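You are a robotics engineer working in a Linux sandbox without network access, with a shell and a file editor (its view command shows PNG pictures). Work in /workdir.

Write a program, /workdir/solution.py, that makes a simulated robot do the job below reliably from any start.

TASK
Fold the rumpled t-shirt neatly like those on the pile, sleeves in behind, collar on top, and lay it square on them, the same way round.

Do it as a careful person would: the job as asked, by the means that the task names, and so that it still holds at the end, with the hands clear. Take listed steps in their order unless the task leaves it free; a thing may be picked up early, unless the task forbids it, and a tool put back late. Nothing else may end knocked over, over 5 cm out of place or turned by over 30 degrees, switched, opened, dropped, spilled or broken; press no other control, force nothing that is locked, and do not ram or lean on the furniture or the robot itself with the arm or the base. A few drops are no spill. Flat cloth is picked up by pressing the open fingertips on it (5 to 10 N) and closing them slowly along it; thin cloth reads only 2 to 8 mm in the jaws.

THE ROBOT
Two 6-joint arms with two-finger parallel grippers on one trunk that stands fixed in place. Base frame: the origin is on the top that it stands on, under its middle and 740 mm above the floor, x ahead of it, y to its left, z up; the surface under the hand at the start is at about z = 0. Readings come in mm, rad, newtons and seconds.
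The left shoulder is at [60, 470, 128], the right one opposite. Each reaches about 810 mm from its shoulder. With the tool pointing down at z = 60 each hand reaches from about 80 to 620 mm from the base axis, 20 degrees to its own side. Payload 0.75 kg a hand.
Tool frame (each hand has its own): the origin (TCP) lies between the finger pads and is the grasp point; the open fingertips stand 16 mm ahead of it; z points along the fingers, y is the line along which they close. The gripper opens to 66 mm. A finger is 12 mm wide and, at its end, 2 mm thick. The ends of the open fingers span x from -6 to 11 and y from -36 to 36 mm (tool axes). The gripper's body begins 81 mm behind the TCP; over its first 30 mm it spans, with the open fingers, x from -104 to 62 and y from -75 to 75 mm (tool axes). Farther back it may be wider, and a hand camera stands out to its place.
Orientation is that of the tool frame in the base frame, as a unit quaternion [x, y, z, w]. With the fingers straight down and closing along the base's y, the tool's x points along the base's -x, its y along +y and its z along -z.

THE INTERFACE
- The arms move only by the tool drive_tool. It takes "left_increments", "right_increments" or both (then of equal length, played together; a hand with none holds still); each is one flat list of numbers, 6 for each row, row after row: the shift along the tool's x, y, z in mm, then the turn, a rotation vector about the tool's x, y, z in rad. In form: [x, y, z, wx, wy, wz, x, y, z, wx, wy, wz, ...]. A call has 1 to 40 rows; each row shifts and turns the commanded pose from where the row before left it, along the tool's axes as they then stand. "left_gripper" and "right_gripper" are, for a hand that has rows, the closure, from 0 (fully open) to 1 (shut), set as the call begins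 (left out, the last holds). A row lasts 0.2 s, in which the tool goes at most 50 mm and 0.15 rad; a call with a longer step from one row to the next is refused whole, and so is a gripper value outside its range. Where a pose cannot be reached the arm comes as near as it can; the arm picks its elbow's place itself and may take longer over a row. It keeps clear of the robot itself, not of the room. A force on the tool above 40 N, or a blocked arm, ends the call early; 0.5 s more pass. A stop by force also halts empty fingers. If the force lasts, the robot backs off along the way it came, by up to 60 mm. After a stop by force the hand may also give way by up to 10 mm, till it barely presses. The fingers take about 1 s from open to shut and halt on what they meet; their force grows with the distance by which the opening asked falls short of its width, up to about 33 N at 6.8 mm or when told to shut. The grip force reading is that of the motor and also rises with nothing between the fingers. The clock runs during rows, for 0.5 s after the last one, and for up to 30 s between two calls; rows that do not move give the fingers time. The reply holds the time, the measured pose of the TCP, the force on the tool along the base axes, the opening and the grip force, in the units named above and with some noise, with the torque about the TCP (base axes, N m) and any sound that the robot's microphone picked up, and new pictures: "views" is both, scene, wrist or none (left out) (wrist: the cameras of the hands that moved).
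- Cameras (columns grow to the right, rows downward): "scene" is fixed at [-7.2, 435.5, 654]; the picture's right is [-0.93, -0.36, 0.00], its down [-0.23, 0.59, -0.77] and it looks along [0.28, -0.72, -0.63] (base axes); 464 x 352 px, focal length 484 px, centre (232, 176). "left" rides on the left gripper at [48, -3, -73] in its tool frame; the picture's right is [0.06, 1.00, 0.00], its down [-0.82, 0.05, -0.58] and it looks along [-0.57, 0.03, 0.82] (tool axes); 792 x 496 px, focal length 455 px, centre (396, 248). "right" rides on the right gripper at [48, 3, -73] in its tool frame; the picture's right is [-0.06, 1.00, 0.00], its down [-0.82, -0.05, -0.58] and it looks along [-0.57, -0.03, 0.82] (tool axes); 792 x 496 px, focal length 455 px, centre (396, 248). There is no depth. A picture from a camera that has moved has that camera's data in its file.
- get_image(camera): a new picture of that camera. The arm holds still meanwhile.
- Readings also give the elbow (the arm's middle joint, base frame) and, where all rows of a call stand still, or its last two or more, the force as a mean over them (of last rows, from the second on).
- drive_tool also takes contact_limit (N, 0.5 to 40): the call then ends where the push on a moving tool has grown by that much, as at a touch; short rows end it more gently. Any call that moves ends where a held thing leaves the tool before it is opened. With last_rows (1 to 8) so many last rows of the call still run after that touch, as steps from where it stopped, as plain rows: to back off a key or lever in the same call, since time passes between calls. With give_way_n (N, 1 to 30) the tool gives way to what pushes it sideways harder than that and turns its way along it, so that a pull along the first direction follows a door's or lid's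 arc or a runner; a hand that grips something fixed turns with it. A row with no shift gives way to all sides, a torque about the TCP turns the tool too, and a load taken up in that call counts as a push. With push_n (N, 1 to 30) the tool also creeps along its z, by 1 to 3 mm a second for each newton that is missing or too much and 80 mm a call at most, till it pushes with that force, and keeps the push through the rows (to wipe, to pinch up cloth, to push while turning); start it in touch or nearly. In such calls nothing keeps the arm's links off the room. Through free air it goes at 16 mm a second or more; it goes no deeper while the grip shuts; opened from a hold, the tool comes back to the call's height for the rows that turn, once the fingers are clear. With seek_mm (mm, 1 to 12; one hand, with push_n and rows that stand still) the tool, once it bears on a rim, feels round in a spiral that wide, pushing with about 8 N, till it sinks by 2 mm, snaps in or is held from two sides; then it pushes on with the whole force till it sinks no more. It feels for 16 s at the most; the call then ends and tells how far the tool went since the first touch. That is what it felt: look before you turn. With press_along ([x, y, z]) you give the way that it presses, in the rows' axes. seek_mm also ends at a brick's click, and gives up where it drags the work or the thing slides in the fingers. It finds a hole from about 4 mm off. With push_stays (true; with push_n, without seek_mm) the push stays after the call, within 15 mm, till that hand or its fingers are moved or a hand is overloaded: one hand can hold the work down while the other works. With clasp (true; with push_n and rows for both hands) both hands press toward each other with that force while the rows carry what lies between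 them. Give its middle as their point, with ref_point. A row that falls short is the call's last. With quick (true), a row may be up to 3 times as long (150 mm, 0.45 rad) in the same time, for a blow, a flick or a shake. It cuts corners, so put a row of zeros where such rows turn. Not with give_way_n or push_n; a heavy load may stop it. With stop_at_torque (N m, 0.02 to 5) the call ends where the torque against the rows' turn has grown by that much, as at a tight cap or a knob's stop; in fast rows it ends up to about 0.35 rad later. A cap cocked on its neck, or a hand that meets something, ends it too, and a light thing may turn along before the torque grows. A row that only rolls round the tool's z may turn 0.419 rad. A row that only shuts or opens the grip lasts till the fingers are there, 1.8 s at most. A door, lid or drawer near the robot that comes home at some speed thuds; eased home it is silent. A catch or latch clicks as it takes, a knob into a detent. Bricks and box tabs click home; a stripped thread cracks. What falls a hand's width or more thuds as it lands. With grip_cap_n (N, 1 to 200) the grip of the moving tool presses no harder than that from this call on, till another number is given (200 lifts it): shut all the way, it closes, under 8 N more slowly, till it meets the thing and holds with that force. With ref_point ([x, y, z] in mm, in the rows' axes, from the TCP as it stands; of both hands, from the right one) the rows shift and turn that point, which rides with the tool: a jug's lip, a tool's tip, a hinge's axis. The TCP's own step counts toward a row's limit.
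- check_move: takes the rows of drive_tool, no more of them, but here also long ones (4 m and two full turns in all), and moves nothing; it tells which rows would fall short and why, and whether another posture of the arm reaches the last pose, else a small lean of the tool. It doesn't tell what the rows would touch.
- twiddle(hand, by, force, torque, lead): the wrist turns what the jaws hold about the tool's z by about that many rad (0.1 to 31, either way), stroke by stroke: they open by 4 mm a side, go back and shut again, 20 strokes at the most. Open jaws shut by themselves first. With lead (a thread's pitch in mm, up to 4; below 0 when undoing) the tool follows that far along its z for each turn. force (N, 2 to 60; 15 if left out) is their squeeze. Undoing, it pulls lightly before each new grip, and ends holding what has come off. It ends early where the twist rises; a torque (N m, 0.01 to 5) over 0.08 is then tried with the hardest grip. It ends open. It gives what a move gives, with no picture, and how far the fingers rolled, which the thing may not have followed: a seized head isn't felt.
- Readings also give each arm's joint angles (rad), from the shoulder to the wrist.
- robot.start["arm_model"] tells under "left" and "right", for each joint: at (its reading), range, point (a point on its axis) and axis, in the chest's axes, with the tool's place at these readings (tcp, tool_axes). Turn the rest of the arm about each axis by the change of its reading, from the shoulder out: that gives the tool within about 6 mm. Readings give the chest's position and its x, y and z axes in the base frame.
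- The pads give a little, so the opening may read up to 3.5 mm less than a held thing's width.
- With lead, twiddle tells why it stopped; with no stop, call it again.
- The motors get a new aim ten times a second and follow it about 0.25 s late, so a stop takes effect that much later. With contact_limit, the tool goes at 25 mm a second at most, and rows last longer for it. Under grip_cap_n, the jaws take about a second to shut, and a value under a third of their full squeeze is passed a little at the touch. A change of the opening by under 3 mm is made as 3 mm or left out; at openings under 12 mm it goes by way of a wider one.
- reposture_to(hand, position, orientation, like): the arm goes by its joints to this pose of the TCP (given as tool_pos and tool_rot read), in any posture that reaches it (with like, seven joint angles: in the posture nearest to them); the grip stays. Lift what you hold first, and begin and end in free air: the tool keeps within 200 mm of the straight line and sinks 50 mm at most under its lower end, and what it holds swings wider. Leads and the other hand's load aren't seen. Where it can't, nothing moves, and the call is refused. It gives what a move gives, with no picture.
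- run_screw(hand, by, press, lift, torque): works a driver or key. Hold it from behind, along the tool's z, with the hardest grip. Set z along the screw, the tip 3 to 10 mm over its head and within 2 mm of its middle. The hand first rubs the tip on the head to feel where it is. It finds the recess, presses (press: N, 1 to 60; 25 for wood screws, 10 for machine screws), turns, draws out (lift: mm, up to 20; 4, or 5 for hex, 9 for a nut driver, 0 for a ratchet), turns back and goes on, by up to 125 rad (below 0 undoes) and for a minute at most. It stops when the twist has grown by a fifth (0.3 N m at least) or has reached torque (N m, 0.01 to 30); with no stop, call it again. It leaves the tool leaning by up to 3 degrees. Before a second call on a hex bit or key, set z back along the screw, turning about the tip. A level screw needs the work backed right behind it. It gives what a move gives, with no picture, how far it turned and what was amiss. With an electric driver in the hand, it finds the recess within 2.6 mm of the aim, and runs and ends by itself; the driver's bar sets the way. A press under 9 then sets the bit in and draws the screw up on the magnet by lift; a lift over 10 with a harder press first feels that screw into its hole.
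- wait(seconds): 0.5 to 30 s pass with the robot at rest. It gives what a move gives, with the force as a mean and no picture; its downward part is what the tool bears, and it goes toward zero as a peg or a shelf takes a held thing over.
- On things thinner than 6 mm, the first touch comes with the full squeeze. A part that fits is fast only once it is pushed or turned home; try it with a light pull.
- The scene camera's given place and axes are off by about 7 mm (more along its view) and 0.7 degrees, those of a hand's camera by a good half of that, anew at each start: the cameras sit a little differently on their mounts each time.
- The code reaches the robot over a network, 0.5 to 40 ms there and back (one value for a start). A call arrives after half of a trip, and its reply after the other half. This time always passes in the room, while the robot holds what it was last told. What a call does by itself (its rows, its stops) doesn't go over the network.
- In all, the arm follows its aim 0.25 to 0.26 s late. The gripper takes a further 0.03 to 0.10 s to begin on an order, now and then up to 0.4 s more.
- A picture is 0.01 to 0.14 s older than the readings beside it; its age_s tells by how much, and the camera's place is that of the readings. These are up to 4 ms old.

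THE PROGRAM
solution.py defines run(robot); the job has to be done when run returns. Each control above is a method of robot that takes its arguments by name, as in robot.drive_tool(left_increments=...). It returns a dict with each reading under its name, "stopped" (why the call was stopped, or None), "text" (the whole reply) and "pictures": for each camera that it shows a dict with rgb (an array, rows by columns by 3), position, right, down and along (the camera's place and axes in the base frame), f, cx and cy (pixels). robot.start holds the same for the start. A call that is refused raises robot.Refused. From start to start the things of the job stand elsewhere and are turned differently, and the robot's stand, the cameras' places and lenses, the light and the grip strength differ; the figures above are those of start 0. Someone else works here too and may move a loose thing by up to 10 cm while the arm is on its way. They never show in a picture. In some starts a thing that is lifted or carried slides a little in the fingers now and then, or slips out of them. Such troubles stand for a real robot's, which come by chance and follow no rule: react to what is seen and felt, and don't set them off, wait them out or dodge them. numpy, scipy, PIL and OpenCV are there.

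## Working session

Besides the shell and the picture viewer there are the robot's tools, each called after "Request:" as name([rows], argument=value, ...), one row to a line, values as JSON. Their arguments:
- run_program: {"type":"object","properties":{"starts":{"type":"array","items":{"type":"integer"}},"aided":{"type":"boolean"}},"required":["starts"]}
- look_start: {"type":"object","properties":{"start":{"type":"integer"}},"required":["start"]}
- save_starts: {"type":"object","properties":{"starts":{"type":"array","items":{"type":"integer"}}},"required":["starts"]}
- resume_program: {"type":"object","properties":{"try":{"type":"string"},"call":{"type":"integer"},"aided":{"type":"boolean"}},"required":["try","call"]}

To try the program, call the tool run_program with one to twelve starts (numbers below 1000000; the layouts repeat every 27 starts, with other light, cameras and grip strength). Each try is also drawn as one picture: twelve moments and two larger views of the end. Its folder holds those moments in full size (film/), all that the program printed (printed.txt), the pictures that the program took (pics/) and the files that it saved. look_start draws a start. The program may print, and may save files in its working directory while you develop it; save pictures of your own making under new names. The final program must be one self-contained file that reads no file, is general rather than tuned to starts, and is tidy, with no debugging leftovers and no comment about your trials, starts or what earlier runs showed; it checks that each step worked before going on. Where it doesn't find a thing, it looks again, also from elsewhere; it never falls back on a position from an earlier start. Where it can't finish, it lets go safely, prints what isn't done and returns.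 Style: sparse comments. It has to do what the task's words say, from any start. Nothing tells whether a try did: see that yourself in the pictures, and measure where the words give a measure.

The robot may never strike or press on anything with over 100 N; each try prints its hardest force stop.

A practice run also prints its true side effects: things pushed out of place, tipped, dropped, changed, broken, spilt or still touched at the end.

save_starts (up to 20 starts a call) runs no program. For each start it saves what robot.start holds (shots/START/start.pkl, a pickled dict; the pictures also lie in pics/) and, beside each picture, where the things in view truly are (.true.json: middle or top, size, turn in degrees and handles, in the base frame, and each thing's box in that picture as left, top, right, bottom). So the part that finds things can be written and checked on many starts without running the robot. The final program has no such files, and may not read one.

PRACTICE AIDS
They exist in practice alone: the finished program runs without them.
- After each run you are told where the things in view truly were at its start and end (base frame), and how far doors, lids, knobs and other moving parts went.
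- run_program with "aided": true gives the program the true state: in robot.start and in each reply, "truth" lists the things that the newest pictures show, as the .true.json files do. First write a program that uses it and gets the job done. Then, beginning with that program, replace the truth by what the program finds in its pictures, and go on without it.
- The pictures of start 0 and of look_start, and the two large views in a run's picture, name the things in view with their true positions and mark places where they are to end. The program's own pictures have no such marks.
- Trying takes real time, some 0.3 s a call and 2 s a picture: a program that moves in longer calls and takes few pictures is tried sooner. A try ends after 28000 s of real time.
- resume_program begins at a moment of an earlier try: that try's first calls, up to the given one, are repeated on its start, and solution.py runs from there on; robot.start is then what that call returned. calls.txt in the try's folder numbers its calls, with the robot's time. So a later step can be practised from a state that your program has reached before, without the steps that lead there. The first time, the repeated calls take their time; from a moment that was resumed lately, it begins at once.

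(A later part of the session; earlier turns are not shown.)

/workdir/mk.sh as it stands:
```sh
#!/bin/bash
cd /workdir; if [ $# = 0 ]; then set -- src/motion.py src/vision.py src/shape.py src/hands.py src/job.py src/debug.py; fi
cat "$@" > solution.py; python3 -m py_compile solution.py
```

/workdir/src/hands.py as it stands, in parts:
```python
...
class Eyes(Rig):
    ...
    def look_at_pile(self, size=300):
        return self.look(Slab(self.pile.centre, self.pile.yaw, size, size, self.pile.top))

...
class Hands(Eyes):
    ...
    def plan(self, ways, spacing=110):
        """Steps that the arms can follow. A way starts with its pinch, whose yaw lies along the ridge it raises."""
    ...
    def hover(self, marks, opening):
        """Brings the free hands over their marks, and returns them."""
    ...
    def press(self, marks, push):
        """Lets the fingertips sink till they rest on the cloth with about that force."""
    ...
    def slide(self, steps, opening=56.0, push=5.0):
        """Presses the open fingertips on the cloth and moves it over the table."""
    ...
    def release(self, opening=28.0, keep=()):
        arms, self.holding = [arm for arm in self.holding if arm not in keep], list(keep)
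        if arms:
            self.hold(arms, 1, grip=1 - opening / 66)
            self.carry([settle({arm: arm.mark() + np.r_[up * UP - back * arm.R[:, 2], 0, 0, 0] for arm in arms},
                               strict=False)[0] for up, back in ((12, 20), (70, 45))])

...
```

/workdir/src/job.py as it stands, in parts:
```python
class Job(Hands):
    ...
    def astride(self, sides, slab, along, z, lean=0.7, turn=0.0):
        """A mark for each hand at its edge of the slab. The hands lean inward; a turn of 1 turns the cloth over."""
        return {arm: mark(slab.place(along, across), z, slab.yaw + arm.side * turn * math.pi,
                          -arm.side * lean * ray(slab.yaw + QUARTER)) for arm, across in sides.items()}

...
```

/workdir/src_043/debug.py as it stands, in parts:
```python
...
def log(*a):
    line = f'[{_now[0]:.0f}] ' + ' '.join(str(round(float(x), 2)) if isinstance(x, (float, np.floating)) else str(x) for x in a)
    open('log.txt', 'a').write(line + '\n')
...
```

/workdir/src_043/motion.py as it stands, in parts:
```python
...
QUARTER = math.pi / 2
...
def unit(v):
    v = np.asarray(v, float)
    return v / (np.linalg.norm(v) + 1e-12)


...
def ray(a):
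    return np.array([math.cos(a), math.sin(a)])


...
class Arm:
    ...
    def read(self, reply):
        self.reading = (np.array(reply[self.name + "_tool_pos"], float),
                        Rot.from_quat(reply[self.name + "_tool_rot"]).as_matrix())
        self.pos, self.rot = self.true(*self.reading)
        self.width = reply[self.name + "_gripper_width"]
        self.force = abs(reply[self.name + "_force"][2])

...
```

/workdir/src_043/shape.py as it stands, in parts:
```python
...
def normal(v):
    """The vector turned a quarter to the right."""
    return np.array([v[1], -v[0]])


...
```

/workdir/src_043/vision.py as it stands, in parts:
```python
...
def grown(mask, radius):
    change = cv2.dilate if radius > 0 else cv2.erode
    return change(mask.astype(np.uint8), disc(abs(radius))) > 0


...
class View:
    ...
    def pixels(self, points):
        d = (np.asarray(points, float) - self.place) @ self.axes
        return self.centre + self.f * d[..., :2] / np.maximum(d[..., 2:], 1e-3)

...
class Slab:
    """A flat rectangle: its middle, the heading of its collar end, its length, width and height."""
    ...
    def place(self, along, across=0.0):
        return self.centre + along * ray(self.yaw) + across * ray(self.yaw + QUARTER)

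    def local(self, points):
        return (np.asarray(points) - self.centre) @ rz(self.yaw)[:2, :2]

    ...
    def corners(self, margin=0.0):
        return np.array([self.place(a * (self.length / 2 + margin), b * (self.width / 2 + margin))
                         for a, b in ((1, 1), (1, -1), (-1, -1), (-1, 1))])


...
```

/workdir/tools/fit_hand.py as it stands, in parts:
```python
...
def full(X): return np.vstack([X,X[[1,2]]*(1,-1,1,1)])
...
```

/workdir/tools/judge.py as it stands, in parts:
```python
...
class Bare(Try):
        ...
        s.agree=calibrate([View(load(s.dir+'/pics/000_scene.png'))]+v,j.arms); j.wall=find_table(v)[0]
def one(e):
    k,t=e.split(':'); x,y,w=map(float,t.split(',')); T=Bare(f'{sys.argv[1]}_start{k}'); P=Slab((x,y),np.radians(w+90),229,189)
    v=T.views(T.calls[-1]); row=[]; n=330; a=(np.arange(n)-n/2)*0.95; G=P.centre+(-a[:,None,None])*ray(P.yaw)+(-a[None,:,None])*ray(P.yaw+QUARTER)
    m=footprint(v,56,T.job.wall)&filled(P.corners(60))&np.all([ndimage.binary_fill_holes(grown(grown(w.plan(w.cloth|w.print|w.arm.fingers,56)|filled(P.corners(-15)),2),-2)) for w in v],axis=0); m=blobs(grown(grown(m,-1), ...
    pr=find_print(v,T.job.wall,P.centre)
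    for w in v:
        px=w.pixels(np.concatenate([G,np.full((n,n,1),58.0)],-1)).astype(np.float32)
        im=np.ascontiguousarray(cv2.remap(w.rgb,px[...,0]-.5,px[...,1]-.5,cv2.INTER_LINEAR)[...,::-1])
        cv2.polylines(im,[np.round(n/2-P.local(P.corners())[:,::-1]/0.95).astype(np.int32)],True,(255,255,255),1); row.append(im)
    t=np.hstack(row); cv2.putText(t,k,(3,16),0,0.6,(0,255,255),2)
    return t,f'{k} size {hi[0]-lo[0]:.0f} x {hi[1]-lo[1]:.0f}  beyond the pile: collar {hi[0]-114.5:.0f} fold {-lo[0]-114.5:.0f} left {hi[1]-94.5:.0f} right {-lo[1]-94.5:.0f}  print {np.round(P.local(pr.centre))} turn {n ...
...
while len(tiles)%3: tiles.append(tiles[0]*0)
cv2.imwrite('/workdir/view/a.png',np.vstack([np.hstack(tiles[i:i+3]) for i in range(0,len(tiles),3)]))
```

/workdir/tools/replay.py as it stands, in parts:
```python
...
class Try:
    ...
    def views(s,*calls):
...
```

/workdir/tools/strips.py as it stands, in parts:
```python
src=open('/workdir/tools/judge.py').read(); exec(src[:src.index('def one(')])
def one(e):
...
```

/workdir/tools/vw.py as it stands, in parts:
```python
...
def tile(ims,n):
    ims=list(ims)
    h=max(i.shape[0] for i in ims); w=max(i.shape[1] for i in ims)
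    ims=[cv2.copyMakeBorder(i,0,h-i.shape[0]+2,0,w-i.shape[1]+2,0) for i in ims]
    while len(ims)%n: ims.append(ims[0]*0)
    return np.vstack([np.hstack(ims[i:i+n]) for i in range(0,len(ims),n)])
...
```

```bash
cd /workdir && cat > tools/relief.py <<'E'
"""relief.py 'RUN:start:x,y,yaw ...' : height map of the shirt on the pile from the last two pictures"""
src=open('/workdir/tools/judge.py').read(); exec(src[:src.index('def one(')])
N=200; ST=1.5; ZS=np.arange(30,108,1.5)
def prep(v):
    g=np.log(v.rgb.astype(np.float32)+10); g=g[...,0]*0.3+g[...,1]*0.5+g[...,2]*0.2
    return cv2.GaussianBlur(g,(0,0),0.9)
def warp(v,im,G,z):
    px=v.pixels(np.concatenate([G,np.full(G.shape[:2]+(1,),z)],-1)).astype(np.float32)
    return cv2.remap(im,px[...,0]-.5,px[...,1]-.5,cv2.INTER_LINEAR)
def volume(v,ims,ok,G,off,zs):
    B=lambda a,s: cv2.GaussianBlur(a,(0,0),s); out=[]
    for z in zs:
        a,b=warp(v[0],ims[0],G,z),warp(v[1],ims[1],G+off,z)
        a=a-B(a,3); b=b-B(b,3); a=a/np.sqrt(B(a*a,3)+2e-5); b=b/np.sqrt(B(b*b,3)+2e-5)
        m=warp(v[0],ok[0],G,z)*warp(v[1],ok[1],G+off,z)
        out.append(B(a*b*m,4.5))
    return np.array(out)
def sgm(C,p=0.035):
    S=np.zeros_like(C); k=np.arange(len(C)); T=np.minimum(p*np.abs(k[:,None]-k)**1.3,0.9).astype(np.float32)
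    for ax in (1,2):
        for d in (1,-1):
            c=np.moveaxis(C,ax,0)[::d]; L=c[0].copy(); o=[L]
            for r in c[1:]:
                L=r+(L[None]+T[:,:,None]).min(1)-L.min(0); o.append(L)
            S+=np.moveaxis(np.array(o)[::d],0,ax)
    return S
def one(e):
    run,k,t=e.split(':'); x,y,w=map(float,t.split(',')); T=Bare(f'{run}_start{k}'); P=Slab((x,y),np.radians(w+90),229,189)
    v=T.views(T.calls[-1]); a=(np.arange(N)-N/2)*ST; G=P.centre+(-a[:,None,None])*ray(P.yaw)+(-a[None,:,None])*ray(P.yaw+QUARTER)
    ims=[prep(w) for w in v]; ok=[grown(grown(w.cloth|w.print,8),-8).astype(np.float32)*(~w.arm.fingers) for w in v]; ok=[o.astype(np.float32) for o in ok]
    n=normal(unit(v[0].place[:2]-v[1].place[:2])); c=G[55:145,55:145]
    off=max(np.arange(-5,5.1,1),key=lambda s:volume(v,ims,ok,c,s*n,ZS[12:]).max(0).mean())*n
    V=volume(v,ims,ok,G,off,ZS); Z=ZS[sgm((1-V).astype(np.float32)).argmin(0)]; Z=cv2.medianBlur(Z.astype(np.float32),5)
    conf=np.take_along_axis(V,np.round((Z-30)/1.5).astype(int)[None],0)[0]
    core=(np.abs(a)[:,None]<80)&(np.abs(a)[None]<65)&(conf>0.2); z=Z[core]
    A=np.c_[np.ones(core.sum()),np.argwhere(core)]; res=z-A@np.linalg.lstsq(A,z,rcond=None)[0]
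    im=cv2.applyColorMap(np.clip((Z-42)/56*255,0,255).astype(np.uint8),cv2.COLORMAP_TURBO); im[conf<0.12]//=4
    cv2.polylines(im,[np.round(N/2-P.local(P.corners())[:,::-1]/ST).astype(np.int32)],True,(255,255,255),1); im=cv2.resize(im,None,fx=1.2,fy=1.2)
    cv2.putText(im,f'{run} {k}',(3,14),0,0.5,(0,255,255),1)
    return im,(run,k,z.mean(),np.percentile(z,98),z.std(),res.std(),core.sum())
with Pool(3) as p: R=p.map(one,sys.argv[1].split())
for r in R: print('%s %s mean %.0f p98 %.0f sd %.1f rough %.1f n %d'%r[1])
for run in sorted({r[1][0] for r in R}): print(run,np.round(np.mean([r[1][2:6] for r in R if r[1][0]==run],0),1))
cv2.imwrite('/workdir/view/a.png',tile([r[0] for r in R],8))
E
python3 - <<'E' > /tmp/args
L={0:'175,-274,-97',1:'188,-196,-75',3:'217,-230,-111',4:'215,-231,-69',5:'282,-334,-86',6:'234,-166,-61',7:'122,-178,-83',8:'307,-290,-116',9:'144,-256,-93',11:'295,-305,-80',25:'175,-212,-70',26:'228,-270,-107',
13:'228,-233,-114',14:'186,-212,-115',15:'213,-181,-69',16:'177,-183,-75',17:'201,-214,-75',18:'247,-282,-107',19:'256,-220,-89',20:'254,-275,-68',21:'236,-271,-74',22:'234,-202,-97',23:'124,-230,-100',24:'108,-223,-89'}
import glob
out=[]
for run in ('042','043','044','045'):
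    for d in sorted(glob.glob(f'/workdir/runs/{run}_start*')):
        k=int(d.split('start')[1])
        if k%27 in L and k!=135 and run!='042': out.append(f'{run}:{k}:{L[k%27]}')
print(' '.join(out))
E
time OMP_NUM_THREADS=1 python3 tools/relief.py "$(cat /tmp/args)"
```

```text
043 136 mean 63 p98 76 sd 7.9 rough 5.5 n 8255
043 138 mean 67 p98 86 sd 11.2 rough 6.5 n 8303
043 139 mean 69 p98 84 sd 7.7 rough 5.0 n 8304
043 140 mean 67 p98 76 sd 5.6 rough 3.6 n 8271
043 141 mean 66 p98 80 sd 6.9 rough 5.5 n 8255
043 142 mean 67 p98 82 sd 8.6 rough 7.0 n 8243
043 143 mean 71 p98 80 sd 6.1 rough 3.8 n 8262
043 144 mean 65 p98 80 sd 7.4 rough 6.7 n 8274
043 146 mean 67 p98 78 sd 6.5 rough 4.8 n 8421
044 148 mean 60 p98 70 sd 5.7 rough 4.5 n 8160
044 149 mean 68 p98 82 sd 8.7 rough 7.2 n 8112
044 150 mean 66 p98 74 sd 5.9 rough 5.3 n 6098
044 151 mean 69 p98 88 sd 8.8 rough 6.6 n 8158
044 152 mean 67 p98 78 sd 6.3 rough 4.6 n 8151
044 153 mean 71 p98 81 sd 4.5 rough 3.5 n 8392
044 154 mean 67 p98 84 sd 8.9 rough 6.5 n 8352
044 155 mean 72 p98 88 sd 8.5 rough 5.6 n 8441
044 156 mean 64 p98 70 sd 3.8 rough 3.3 n 8265
044 157 mean 69 p98 82 sd 7.1 rough 4.9 n 8499
044 158 mean 70 p98 80 sd 6.6 rough 5.6 n 8126
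044 159 mean 73 p98 87 sd 8.3 rough 7.6 n 8209
045 810000 mean 73 p98 84 sd 9.3 rough 8.9 n 6536
045 810001 mean 74 p98 93 sd 8.2 rough 6.0 n 7586
045 810003 mean 69 p98 81 sd 8.1 rough 5.6 n 8431
045 810004 mean 72 p98 82 sd 8.2 rough 7.4 n 8317
045 810005 mean 70 p98 81 sd 7.0 rough 5.1 n 8276
045 810006 mean 67 p98 80 sd 6.9 rough 5.4 n 8277
045 810007 mean 73 p98 87 sd 8.7 rough 7.1 n 5702
045 810008 mean 68 p98 75 sd 5.5 rough 4.3 n 8314
045 810009 mean 69 p98 90 sd 12.0 rough 8.0 n 6590
045 810011 mean 74 p98 81 sd 5.7 rough 5.1 n 8467
045 810025 mean 72 p98 86 sd 8.5 rough 5.6 n 7961
045 810026 mean 73 p98 84 sd 7.0 rough 6.2 n 8342
043 [66.9 80.2  7.6  5.4]
044 [67.9 80.5  6.9  5.4]
045 [71.2 83.6  7.9  6.2]
real	0m45.488s
user	1m26.663s
sys	0m0.602s
```

View /workdir/view/a.png

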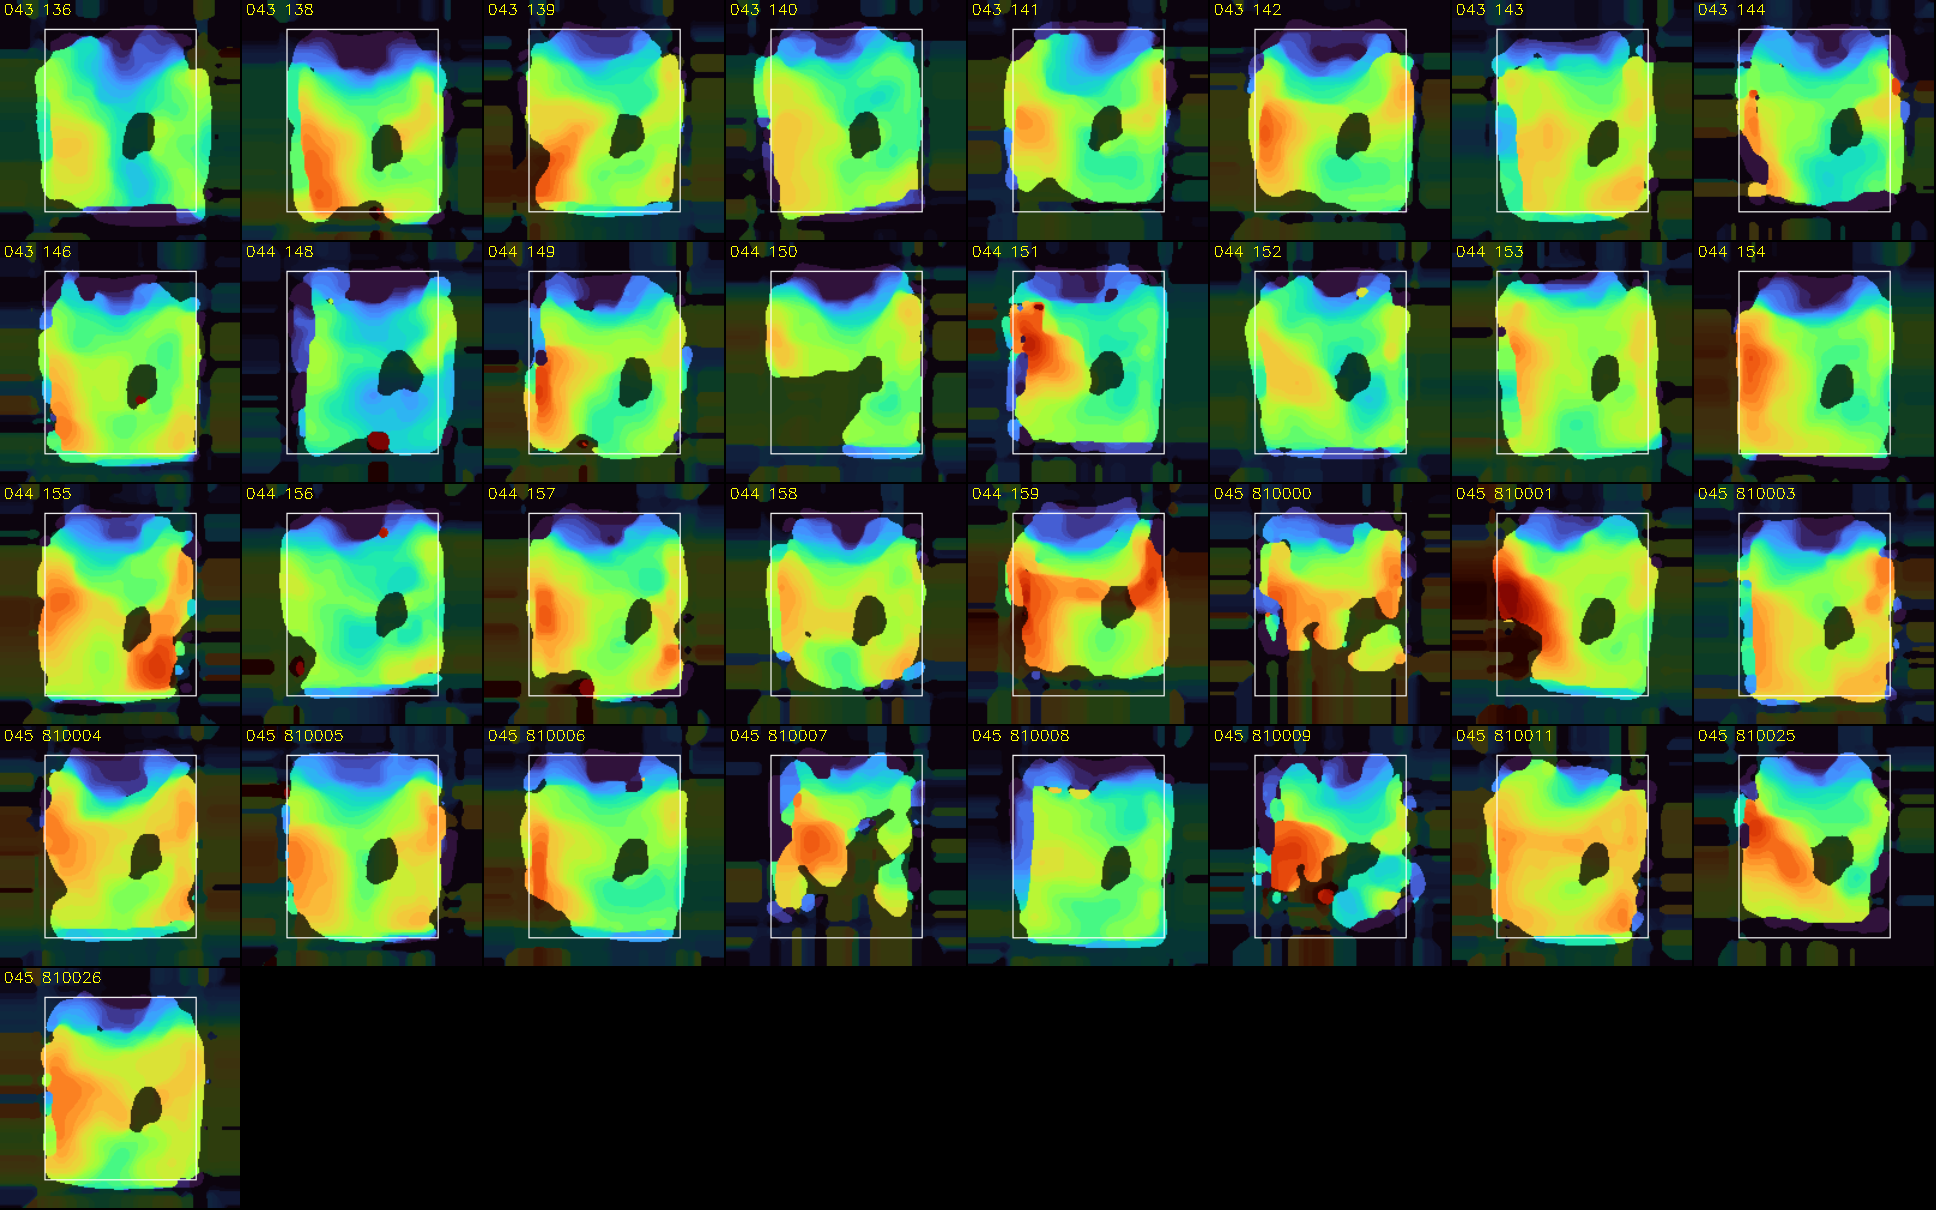

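```bash
cd /workdir; ls -la exp st tools | head -70; grep -l "resume\|state" exp/* tools/* 2>/dev/null; tail -4 runs/045_start810001/calls.txt; ls runs/045_start810001/pics | tail -8
```

```text
exp:
total 72
drwxr-xr-x  2 agent agent 4096 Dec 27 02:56 .
drwxr-xr-x 23 agent agent 4096 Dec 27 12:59 ..
-rw-r--r--  1 agent agent  645 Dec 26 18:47 common.py
-rw-r--r--  1 agent agent 1005 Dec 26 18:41 e1.py
-rw-r--r--  1 agent agent  779 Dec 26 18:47 e2.py
-rw-r--r--  1 agent agent 1293 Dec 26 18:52 e3.py
-rw-r--r--  1 agent agent 2685 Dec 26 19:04 e4.py
-rw-r--r--  1 agent agent 6070 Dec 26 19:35 e5.py
-rw-r--r--  1 agent agent 1255 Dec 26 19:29 k1.py
-rw-r--r--  1 agent agent 1369 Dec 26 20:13 k2.py
-rw-r--r--  1 agent agent 1083 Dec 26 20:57 k3.py
-rw-r--r--  1 agent agent 1232 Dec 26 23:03 p2.py
-rw-r--r--  1 agent agent 1962 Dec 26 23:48 s1.py
-rw-r--r--  1 agent agent 1790 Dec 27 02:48 sync1.py
-rw-r--r--  1 agent agent 1924 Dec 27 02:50 sync2.py
-rw-r--r--  1 agent agent 1809 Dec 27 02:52 sync3.py
-rw-r--r--  1 agent agent 1598 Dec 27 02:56 sync4.py

st:
total 36
drwxr-xr-x  2 agent agent 4096 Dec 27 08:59 .
drwxr-xr-x 23 agent agent 4096 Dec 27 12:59 ..
-rw-r--r--  1 agent agent  666 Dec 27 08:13 across_body.py
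-rw-r--r--  1 agent agent  238 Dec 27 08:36 film_carry.py
-rw-r--r--  1 agent agent  599 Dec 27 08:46 finish_body.py
-rw-r--r--  1 agent agent  649 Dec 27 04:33 hem.py
-rwxr-xr-x  1 agent agent  165 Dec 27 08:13 mk.sh
-rw-r--r--  1 agent agent 1605 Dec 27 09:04 roll_body.py
-rw-r--r--  1 agent agent  123 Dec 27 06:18 turn.py

tools:
total 180
drwxr-xr-x  2 agent agent 4096 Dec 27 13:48 .
drwxr-xr-x 23 agent agent 4096 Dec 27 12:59 ..
-rw-r--r--  1 agent agent  997 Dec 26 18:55 cal0.py
-rw-r--r--  1 agent agent 2561 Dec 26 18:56 cal1.py
-rw-r--r--  1 agent agent 1682 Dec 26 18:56 cal2.py
-rw-r--r--  1 agent agent 1851 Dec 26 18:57 cal3.py
-rw-r--r--  1 agent agent 1505 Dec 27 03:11 crease.py
-rw-r--r--  1 agent agent 2909 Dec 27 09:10 dry.py
-rw-r--r--  1 agent agent  379 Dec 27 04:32 ed.py
-rw-r--r--  1 agent agent  941 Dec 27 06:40 endview.py
-rw-r--r--  1 agent agent 1934 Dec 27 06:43 fake.py
-rw-r--r--  1 agent agent 1399 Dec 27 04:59 fin.py
-rw-r--r--  1 agent agent 1167 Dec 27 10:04 final.py
-rw-r--r--  1 agent agent 1688 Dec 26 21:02 fit_base.py
-rw-r--r--  1 agent agent 1731 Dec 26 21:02 fit_base2.py
-rw-r--r--  1 agent agent 1584 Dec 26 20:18 fit_hand.py
-rw-r--r--  1 agent agent 1059 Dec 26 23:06 fit_self.py
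-rw-r--r--  1 agent agent  979 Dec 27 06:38 flat.py
-rw-r--r--  1 agent agent  467 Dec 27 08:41 frames.py
-rw-r--r--  1 agent agent  392 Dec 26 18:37 heap.py
-rw-r--r--  1 agent agent 2442 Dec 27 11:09 judge.py
-rwxr-xr-x  1 agent agent  559 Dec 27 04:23 lg.sh
-rw-r--r--  1 agent agent 2472 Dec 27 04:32 mkres.py
-rw-r--r--  1 agent agent  708 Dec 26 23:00 pp.py
-rw-r--r--  1 agent agent 2945 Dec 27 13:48 relief.py
-rw-r--r--  1 agent agent 3276 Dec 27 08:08 replay.py
-rw-r--r--  1 agent agent  992 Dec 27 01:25 resid.py
-rw-r--r--  1 agent agent 1233 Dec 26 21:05 scan_strip.py
-rw-r--r--  1 agent agent  731 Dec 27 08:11 seq.py
-rw-r--r--  1 agent agent  892 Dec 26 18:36 sheet.py
-rw-r--r--  1 agent agent 1057 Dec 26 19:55 sheet2.py
-rw-r--r--  1 agent agent 1318 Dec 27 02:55 shorts.py
-rw-r--r--  1 agent agent  781 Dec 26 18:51 show.py
-rw-r--r--  1 agent agent 1277 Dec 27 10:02 stacks.py
-rw-r--r--  1 agent agent  865 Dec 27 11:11 story.py
-rw-r--r--  1 agent agent  935 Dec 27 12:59 strips.py
tools/dry.py
tools/mkres.py
tools/replay.py
tools/resid.py
tools/shorts.py
108 255.0 s reposture_to
109 255.8 s reposture_to
110 260.4 s drive_tool
111 262.7 s drive_tool
122_left.json
122_left.png
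122_right.json
122_right.png
138_left.json
138_left.png
138_right.json
138_right.png
```

```bash
cd /workdir && cat tools/mkres.py st/mk.sh st/finish_body.py; grep -E "\] (strip|packet|print|DONE|pile|at) " runs/042_start124/log.txt | cut -c1-160; tail -22 runs/042_start124/log.txt | cut -c1-140; for k in 124 125 126 127 128 129 130 131 132 133 134; do echo -n "$k: "; tail -1 runs/042_start$k/calls.txt; done
```

```text
"""mkres.py STAGEFILE try:call ... : solution.py that goes on from those moments"""
import sys,pickle,base64,zlib,re,subprocess,numpy as np
S={}
for a in sys.argv[2:]:
    t,c=a.split(':'); c=int(c); st=pickle.load(open(f'/workdir/runs/{t}/state.pkl','rb'))
    line=[l for l in open(f'/workdir/runs/{t}/calls.txt') if l.split()[0]==str(c)][0]
    st['states']=st['states'].get(c); st['t']=float(line.split()[1]); st['n']=c; st['name']=t
    S[a]=st
def plain(o):
    if isinstance(o,np.ndarray): return ('arr',str(o.dtype),o.shape,o.tobytes())
    if isinstance(o,np.generic): return o.item()
    if isinstance(o,dict): return {k:plain(v) for k,v in o.items()}
    if isinstance(o,(list,tuple)): return [plain(v) for v in o]
    return o
blob=base64.b64encode(zlib.compress(pickle.dumps(plain(S)))).decode()
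open('/tmp/res.py','w').write(f'''
import base64 as _b64, zlib as _z
def _un(o):
    if isinstance(o, tuple): return np.frombuffer(o[3], o[1]).reshape(o[2]).copy()
    if isinstance(o, dict): return {{k: _un(v) for k, v in o.items()}}
    if isinstance(o, list): return [_un(v) for v in o]
    return o
_S = _un(_pk.loads(_z.decompress(_b64.b64decode("{blob}"))))
def _VIEW(robot, arm):
    return robot.start['pictures'].get(arm.name) or robot.get_image(camera=arm.name)['pictures'][arm.name]
def run(robot):
    k, st = min(enumerate(_S.values()), key=lambda e: abs(e[1]['t'] - robot.start['t']) + np.linalg.norm(e[1]['states']['left'][0] - robot.start['left_tool_pos']) / 200)
    lg = Logged(robot); lg.start = dict(robot.start, **st['start']); lg.n = st['n']; _now[0] = st['t']; lg.CAP = st['t'] + 200
    _V[0] = k; log('resumed', st['name'], st['n'], k)
    job = Job(lg); job.wall = job.left.wall = job.right.wall = st['wall']; job.left_end, job.right_end = st.get('ends', (640, -520)); job.note_pile(Slab(**st['pile']))
    for arm in job.arms:
        arm.error, f = st['arms'][arm.name]; arm.fingers = np.unpackbits(f)[:496 * 792].reshape(496, 792) > 0
        arm.read(robot.start); arm.p, arm.R = st['states'][arm.name][:2]
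        arm.view = View(_VIEW(robot, arm), arm); arm.blind = grown(np.pad(arm.fingers[1:-1, 1:-1], 1, constant_values=True), 12)
    try: stage(job, k)
    except BaseException as e: log('ENDED', _tb.format_exc()); print('ended', type(e).__name__, e)
    finally: save(job); flush()
''')
subprocess.run(['/workdir/mk.sh']+[f'src/{n}.py' for n in ('motion','vision','shape','hands','job','debug')]+[sys.argv[1],'/tmp/res.py'])
#!/bin/bash
# mk.sh BODY "python lines" try:call...
cd /workdir; b=$1; (cat st/$b.py; echo "$2") > /tmp/stage.py; shift 2; python3 tools/mkres.py /tmp/stage.py "$@"
_carry = Hands.carry
def _filmed(self, steps, step=45.0, **o):
    if len(self.holding) < 2 or not FILM: return _carry(self, steps, step, **o)
    for i in range(0, len(steps), FILM):
        ok = _carry(self, steps[i:i + FILM], step, views='scene')
    return ok
Hands.carry = _filmed
def stage(job, k):
    job.slack = 3
    place = job.strip_place()
    mask = job.find(Slab(place.centre, place.yaw, 490, 260, 10.0))
    strip, widths = find_strip(mask, ray(place.yaw))
    log('strip', strip.length, strip.width, np.round(widths).astype(int).tolist())
    job.finish(mask, strip)
    job.park()
[121] pile again {'centre': array([ 177.92618807, -183.53740902]), 'yaw': 0.26200107774946924, 'length': np.float64(218.0), 'width': np.float64(179.0), 'top': 3
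[173] strip 421.28 172.1 1.59 [330.61222419 214.07033773] [168, 174, 174, 174, 180, 182, 180, 174, 170, 168, 170, 166, 168, 166]
[195] strip 429.41 178.19 2.83 [334.24675339 107.51073959] [187, 188, 184, 183, 185, 185, 181, 175, 172, 170, 169, 167, 167, 166]
[214] at [-5.  1. -3.] [ -8.  -1. -12.]
[221] pile again {'centre': array([ 178.42875596, -183.6900153 ]), 'yaw': 0.2648573086043542, 'length': np.float64(220.0), 'width': np.float64(178.0), 'top': 37
[222] packet 222.0 189.86 -0.31 [190, 190, 189, 190, 189, 187, 188, 189, 191, 195, 197, 197, 199, 201]
[236] at [ -7.  -4. -26.] [ -5.   1. -34.]
[240] at [ 3.  2. -9.] [ 2.  3. -8.]
[243] at [-2.  0.  1.] [-2.  2. -4.]
[253] pile [ 178.42875596 -183.6900153 ] 0.26 220.0 178.0 37.0
[253] print [-14.34293857 -10.84494406] [-17.09424069 -10.7910934 ] -0.03 -0.02 70.0 34.0
[253] DONE None
[240] at [ 3.  2. -9.] [ 2.  3. -8.]
[243]   #105 n12 L[204, -90, 76] w7.3 Fz3.4 R[243, -257, 77] w5.3 Fz3.3  
[243]     truth [[229, -87, 81], [253, -209, 51], [185, -162, 59], [136, -192, 47]] neck [275.0, -154.0, 49.0] open 0.28 top 97.0 {'corners'
[243] at [-2.  0.  1.] [-2.  2. -4.]
[245]   #106 n1 L[204, -92, 77] w40.3 Fz-0.2 R[244, -259, 74] w40.3 Fz3.7  
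[245]     truth [[233, -87, 63], [253, -208, 50], [184, -161, 57], [136, -193, 46]] neck [280.0, -158.0, 43.0] open 0.29 top 93.0 {'corners'
[246]   #107 n3 L[196, -61, 150] w40.3 Fz-4.9 R[249, -287, 169] w40.3 Fz-5.1  
[246]     truth [[230, -80, 48], [253, -208, 50], [184, -161, 57], [136, -193, 46]] neck [281.0, -158.0, 43.0] open 0.29 top 92.0 {'corners'
[247]     truth [[230, -80, 48], [253, -208, 50], [184, -161, 57], [136, -193, 46]] neck [281.0, -158.0, 43.0] open 0.29 top 92.0 {'corners'
[248]     truth [[230, -80, 48], [253, -208, 50], [184, -161, 57], [136, -193, 46]] neck [281.0, -158.0, 43.0] open 0.29 top 92.0 {'corners'
[253]   #110 n21 L[186, 126, 480] w66.0 Fz-2.9 R[163, -219, 496] w66.0 Fz-12.4  
[253]     truth [[230, -80, 48], [253, -208, 50], [184, -161, 57], [136, -193, 46]] neck [281.0, -158.0, 43.0] open 0.29 top 92.0 {'corners'
[253] pile [ 178.42875596 -183.6900153 ] 0.26 220.0 178.0 37.0
[253] print [-14.34293857 -10.84494406] [-17.09424069 -10.7910934 ] -0.03 -0.02 70.0 34.0
[253] check the shirt lies off the pile's middle [ 2.75 -0.05] 22 
[253] check the shirt lies askew on the pile -0.01 0.2 
[253] check the shirt hangs over the pile's edge [ 9.77 21.36 16.01] 28 
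[253] check the shirt is wider than the pile 37.37 45 
[253] check something sticks out at the shirt's fold 3.7 15 
[253] DONE None
[255]   #111 n6 L[392, 435, 390] w66.0 Fz6.5 R[393, -435, 390] w66.0 Fz6.9  
[255]     truth [[230, -80, 48], [253, -208, 50], [184, -161, 57], [136, -193, 46]] neck [281.0, -158.0, 43.0] open 0.29 top 92.0 {'corners'
124: 111 255.1 s drive_tool
125: 110 242.9 s drive_tool
126: 175 400.4 s drive_tool
127: 112 251.9 s drive_tool
128: 112 259.5 s drive_tool
129: 133 309.4 s drive_tool
130: 114 252.2 s drive_tool
131: 110 254.0 s drive_tool
132: 111 252.8 s drive_tool
133: 122 274.1 s drive_tool
134: 110 252.9 s drive_tool
```

```bash
cd /workdir && cat > st/pat_body.py <<'E'
def stage(job, k):
    pile = job.pile
    def both(along, across, z, lean=0.5, turn=0.5):
        return job.astride({arm: arm.side * across for arm in job.arms}, pile, along, z, lean, turn)
    job.look_at_pile(); log('BASE')
    for along in (-55, 10):
        steps = job.plan({arm: [both(along, 68, pile.top + 16)[arm]] * 2 for arm in job.arms})
        job.hover(steps[0], 66); job.press(steps[0], 6); log('pressed'); job.release(66)
    job.look_at_pile(); log('PATTED')
    for along in (-45,):
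        path = [both(along, c, pile.top + 14, 0.6) for c in (35, 75)]
        steps = job.plan({arm: [s[arm] for s in path] for arm in job.arms})
        job.slide(steps, 66, 3)
    job.look_at_pile(); log('STROKED')
E
st/mk.sh pat_body "" 042_start124:111 042_start134:110 042_start125:110 && echo ok
```

```text
ok
```

Request:
resume_program(try="042_start124", call=111, aided=true)

```text
start 124: the program ran to its end; ended at 299 s after 33 calls; force stops 0; side effects: none; picture: runs/046_start124/film.png
truly, at the start (base frame, mm): orange t-shirt middle [235.0, 86.0, 26.0], its own corners (two of the hem, then the upper outer ends) [[249.0, 73.0, 1.0], [241.0, 140.0, 1.0], [236.0, 181.0, 5.0], [265.0, -8.0, 1.0]], the middle of its top edge [282.0, 192.0, 1.0], 24% lying open; folded orange t-shirt middle [177.0, -183.0, 31.0], turned -75.0 degrees; folded orange t-shirt middle [190.0, -182.0, 10.0], turned -78.0 degrees
truly, at the end (base frame, mm): orange t-shirt middle [160.0, -141.0, 45.0], its own corners (two of the hem, then the upper outer ends) [[233.0, -54.0, 12.0], [243.0, -170.0, 50.0], [177.0, -115.0, 53.0], [130.0, -148.0, 49.0]], the middle of its top edge [278.0, -113.0, 43.0], 28% lying open
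```

```bash
cd /workdir && cut -c1-150 runs/046_start124/log.txt; ls runs/046_start124/pics; python3 - <<'E'
import cv2,numpy as np,glob
fs=sorted(glob.glob('/workdir/runs/046_start124/pics/*_left.png'))[-3:]
cv2.imwrite('/workdir/view/b.png',np.vstack([np.hstack([cv2.imread(f),cv2.imread(f.replace('left','right'))]) for f in fs]))
E
```

```text
[255] resumed 042_start124 111 0
[256]     truth [[230, -80, 48], [253, -208, 50], [184, -161, 57], [136, -193, 46]] neck [281.0, -158.0, 43.0] open 0.29 top 92.0 {'corners': [[257.0,
[257]     truth [[230, -80, 48], [253, -208, 50], [184, -161, 57], [136, -193, 46]] neck [281.0, -158.0, 43.0] open 0.29 top 92.0 {'corners': [[257.0,
[259]   #114 n8 L[184, 136, 487] w66.0 Fz-9.1 R[166, -219, 496] w66.0 Fz-9.9  
[259]     truth [[230, -80, 48], [253, -208, 50], [184, -161, 57], [136, -193, 46]] neck [281.0, -158.0, 43.0] open 0.29 top 92.0 {'corners': [[257.0,
[259] BASE
[263]   #115 n15 L[113, -115, 127] w66.0 Fz3.1 R[145, -272, 135] w66.0 Fz1.4  
[263]     truth [[230, -80, 48], [253, -208, 50], [184, -161, 57], [136, -193, 46]] neck [281.0, -158.0, 43.0] open 0.29 top 92.0 {'corners': [[257.0,
[264]   #116 n2 L[114, -112, 72] w65.8 Fz8.0 R[144, -274, 77] w66.0 Fz4.3  
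[264]     truth [[231, -80, 48], [253, -208, 50], [184, -161, 57], [136, -192, 47]] neck [281.0, -159.0, 43.0] open 0.3 top 76.0 {'corners': [[257.0, 
[265]   #117 n5 L[114, -112, 71] w65.6 Fz10.4 R[145, -274, 73] w66.0 Fz5.5  
[265]     truth [[231, -80, 48], [253, -208, 50], [184, -161, 57], [136, -192, 47]] neck [281.0, -159.0, 43.0] open 0.29 top 75.0 {'corners': [[257.0,
[266]   #118 n2 L[115, -112, 71] w65.6 Fz10.3 R[144, -273, 72] w66.0 Fz7.0  
[266]     truth [[231, -80, 48], [253, -208, 50], [185, -161, 57], [136, -193, 47]] neck [281.0, -159.0, 43.0] open 0.3 top 75.0 {'corners': [[257.0, 
[267]   #119 n3 L[115, -112, 72] w65.8 Fz9.8 R[144, -272, 70] w66.0 Fz4.6  
[267]     truth [[231, -80, 48], [254, -208, 50], [185, -161, 57], [136, -193, 47]] neck [281.0, -159.0, 43.0] open 0.3 top 75.0 {'corners': [[257.0, 
[267] touch [1. 5. 9.] [-0. -2.  3.]
[267] pressed
[268]   #120 n1 L[115, -113, 72] w65.8 Fz10.5 R[144, -272, 70] w66.0 Fz5.0  
[268]     truth [[231, -80, 48], [254, -208, 50], [185, -162, 57], [136, -193, 47]] neck [281.0, -159.0, 43.0] open 0.3 top 75.0 {'corners': [[257.0, 
[269]   #121 n3 L[127, -78, 132] w66.0 Fz-4.4 R[147, -293, 172] w66.0 Fz-5.0  
[269]     truth [[236, -80, 47], [254, -207, 50], [187, -158, 57], [137, -189, 46]] neck [284.0, -158.0, 43.0] open 0.3 top 80.0 {'corners': [[260.0, 
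[270]     truth [[236, -80, 47], [254, -207, 50], [187, -158, 57], [137, -189, 46]] neck [284.0, -158.0, 43.0] open 0.3 top 80.0 {'corners': [[260.0, 
[271]     truth [[236, -80, 47], [254, -207, 50], [187, -158, 57], [137, -189, 46]] neck [284.0, -158.0, 43.0] open 0.3 top 80.0 {'corners': [[260.0, 
[272]   #124 n2 L[171, -96, 123] w66.0 Fz-2.1 R[202, -257, 133] w66.0 Fz-1.7  
[272]     truth [[236, -80, 47], [254, -207, 50], [187, -158, 57], [137, -189, 46]] neck [284.0, -158.0, 43.0] open 0.3 top 80.0 {'corners': [[260.0, 
[273]   #125 n2 L[172, -95, 68] w66.0 Fz5.8 R[208, -258, 75] w66.0 Fz3.5  
[273]     truth [[237, -80, 46], [254, -207, 50], [187, -157, 56], [137, -189, 47]] neck [284.0, -158.0, 43.0] open 0.3 top 73.0 {'corners': [[262.0, 
[274]   #126 n5 L[173, -97, 66] w65.8 Fz7.4 R[209, -257, 69] w66.0 Fz5.5  
[274]     truth [[238, -80, 46], [254, -208, 50], [187, -158, 56], [137, -189, 47]] neck [284.0, -158.0, 43.0] open 0.3 top 73.0 {'corners': [[262.0, 
[275]   #127 n2 L[173, -97, 66] w65.8 Fz9.1 R[208, -256, 68] w66.0 Fz6.7  
[275]     truth [[238, -80, 46], [254, -208, 50], [187, -158, 56], [137, -189, 47]] neck [284.0, -158.0, 43.0] open 0.3 top 73.0 {'corners': [[262.0, 
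[275] touch [0. 2. 5.] [ 1. -3.  2.]
[275] pressed
[276]   #128 n1 L[173, -98, 66] w65.8 Fz9.3 R[208, -256, 68] w66.0 Fz6.4  
[276]     truth [[238, -80, 46], [254, -208, 50], [187, -158, 56], [137, -189, 47]] neck [284.0, -158.0, 43.0] open 0.3 top 73.0 {'corners': [[262.0, 
[277]   #129 n3 L[172, -69, 136] w66.0 Fz-5.4 R[211, -278, 165] w66.0 Fz-4.3  
[277]     truth [[238, -78, 47], [253, -207, 50], [187, -158, 56], [137, -188, 47]] neck [287.0, -155.0, 43.0] open 0.3 top 76.0 {'corners': [[261.0, 
[278]     truth [[238, -78, 47], [253, -207, 50], [187, -158, 56], [137, -188, 47]] neck [287.0, -155.0, 43.0] open 0.3 top 76.0 {'corners': [[261.0, 
[279]     truth [[238, -78, 47], [253, -207, 50], [187, -158, 56], [137, -188, 47]] neck [287.0, -155.0, 43.0] open 0.3 top 76.0 {'corners': [[261.0, 
[283]   #132 n17 L[188, 127, 481] w66.0 Fz-6.1 R[163, -218, 497] w66.0 Fz-8.9  
[283]     truth [[238, -78, 47], [253, -207, 50], [187, -158, 56], [137, -188, 47]] neck [287.0, -155.0, 43.0] open 0.3 top 76.0 {'corners': [[261.0, 
[283] PATTED
[286]   #133 n14 L[132, -144, 126] w66.0 Fz3.4 R[147, -238, 132] w66.0 Fz1.3  
[286]     truth [[238, -78, 47], [253, -207, 50], [187, -158, 56], [137, -188, 47]] neck [287.0, -155.0, 43.0] open 0.3 top 76.0 {'corners': [[261.0, 
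[287]   #134 n2 L[131, -141, 70] w66.0 Fz7.2 R[148, -243, 75] w66.0 Fz4.3  
[287]     truth [[238, -78, 47], [253, -206, 50], [185, -156, 54], [137, -188, 46]] neck [287.0, -154.0, 43.0] open 0.3 top 73.0 {'corners': [[261.0, 
[289]   #135 n5 L[131, -140, 70] w65.8 Fz7.4 R[149, -242, 71] w66.0 Fz5.0  
[289]     truth [[238, -78, 47], [253, -206, 50], [184, -156, 53], [137, -188, 46]] neck [287.0, -154.0, 43.0] open 0.3 top 73.0 {'corners': [[261.0, 
[290]   #136 n2 L[131, -141, 70] w65.8 Fz7.6 R[149, -242, 71] w66.0 Fz4.5  
[290]     truth [[238, -78, 47], [253, -206, 50], [184, -156, 53], [137, -188, 46]] neck [287.0, -154.0, 43.0] open 0.3 top 73.0 {'corners': [[261.0, 
[290] touch [-1.  6. 10.] [ 3. -5.  7.]
[291]   #137 n5 L[125, -114, 77] w65.3 Fz11.5 R[158, -276, 66] w66.0 Fz-3.0  
[291]     truth [[234, -60, 26], [245, -179, 50], [177, -126, 51], [133, -160, 48]] neck [279.0, -124.0, 43.0] open 0.29 top 77.0 {'corners': [[247.0,
[291] slid [ 4. -6. 17.] [2. 0. 2.]
[292]   #138 n1 L[125, -114, 77] w65.3 Fz11.4 R[158, -276, 65] w66.0 Fz-2.7  
[292]     truth [[233, -60, 26], [245, -179, 50], [177, -126, 51], [133, -159, 48]] neck [279.0, -123.0, 43.0] open 0.29 top 77.0 {'corners': [[247.0,
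[294]   #139 n3 L[130, -76, 136] w66.0 Fz-6.3 R[164, -301, 170] w66.0 Fz-4.3  
[294]     truth [[233, -54, 12], [243, -170, 50], [177, -115, 53], [130, -148, 49]] neck [278.0, -113.0, 43.0] open 0.28 top 78.0 {'corners': [[246.0,
[295]     truth [[233, -54, 12], [243, -170, 50], [177, -115, 53], [130, -148, 49]] neck [278.0, -113.0, 43.0] open 0.28 top 78.0 {'corners': [[246.0,
[295]     truth [[233, -54, 12], [243, -170, 50], [177, -115, 53], [130, -148, 49]] neck [278.0, -113.0, 43.0] open 0.28 top 78.0 {'corners': [[246.0,
[299]   #142 n14 L[187, 124, 479] w66.0 Fz-6.7 R[163, -220, 496] w66.0 Fz-11.4  
[299]     truth [[233, -54, 12], [243, -170, 50], [177, -115, 53], [130, -148, 49]] neck [278.0, -113.0, 43.0] open 0.28 top 78.0 {'corners': [[246.0,
[299] STROKED
141_left.json
141_left.png
142_right.json
142_right.png
146_left.json
146_left.png
146_right.json
146_right.png
165_left.json
165_left.png
165_right.json
165_right.png
176_left.json
176_left.png
176_right.json
176_right.png
```

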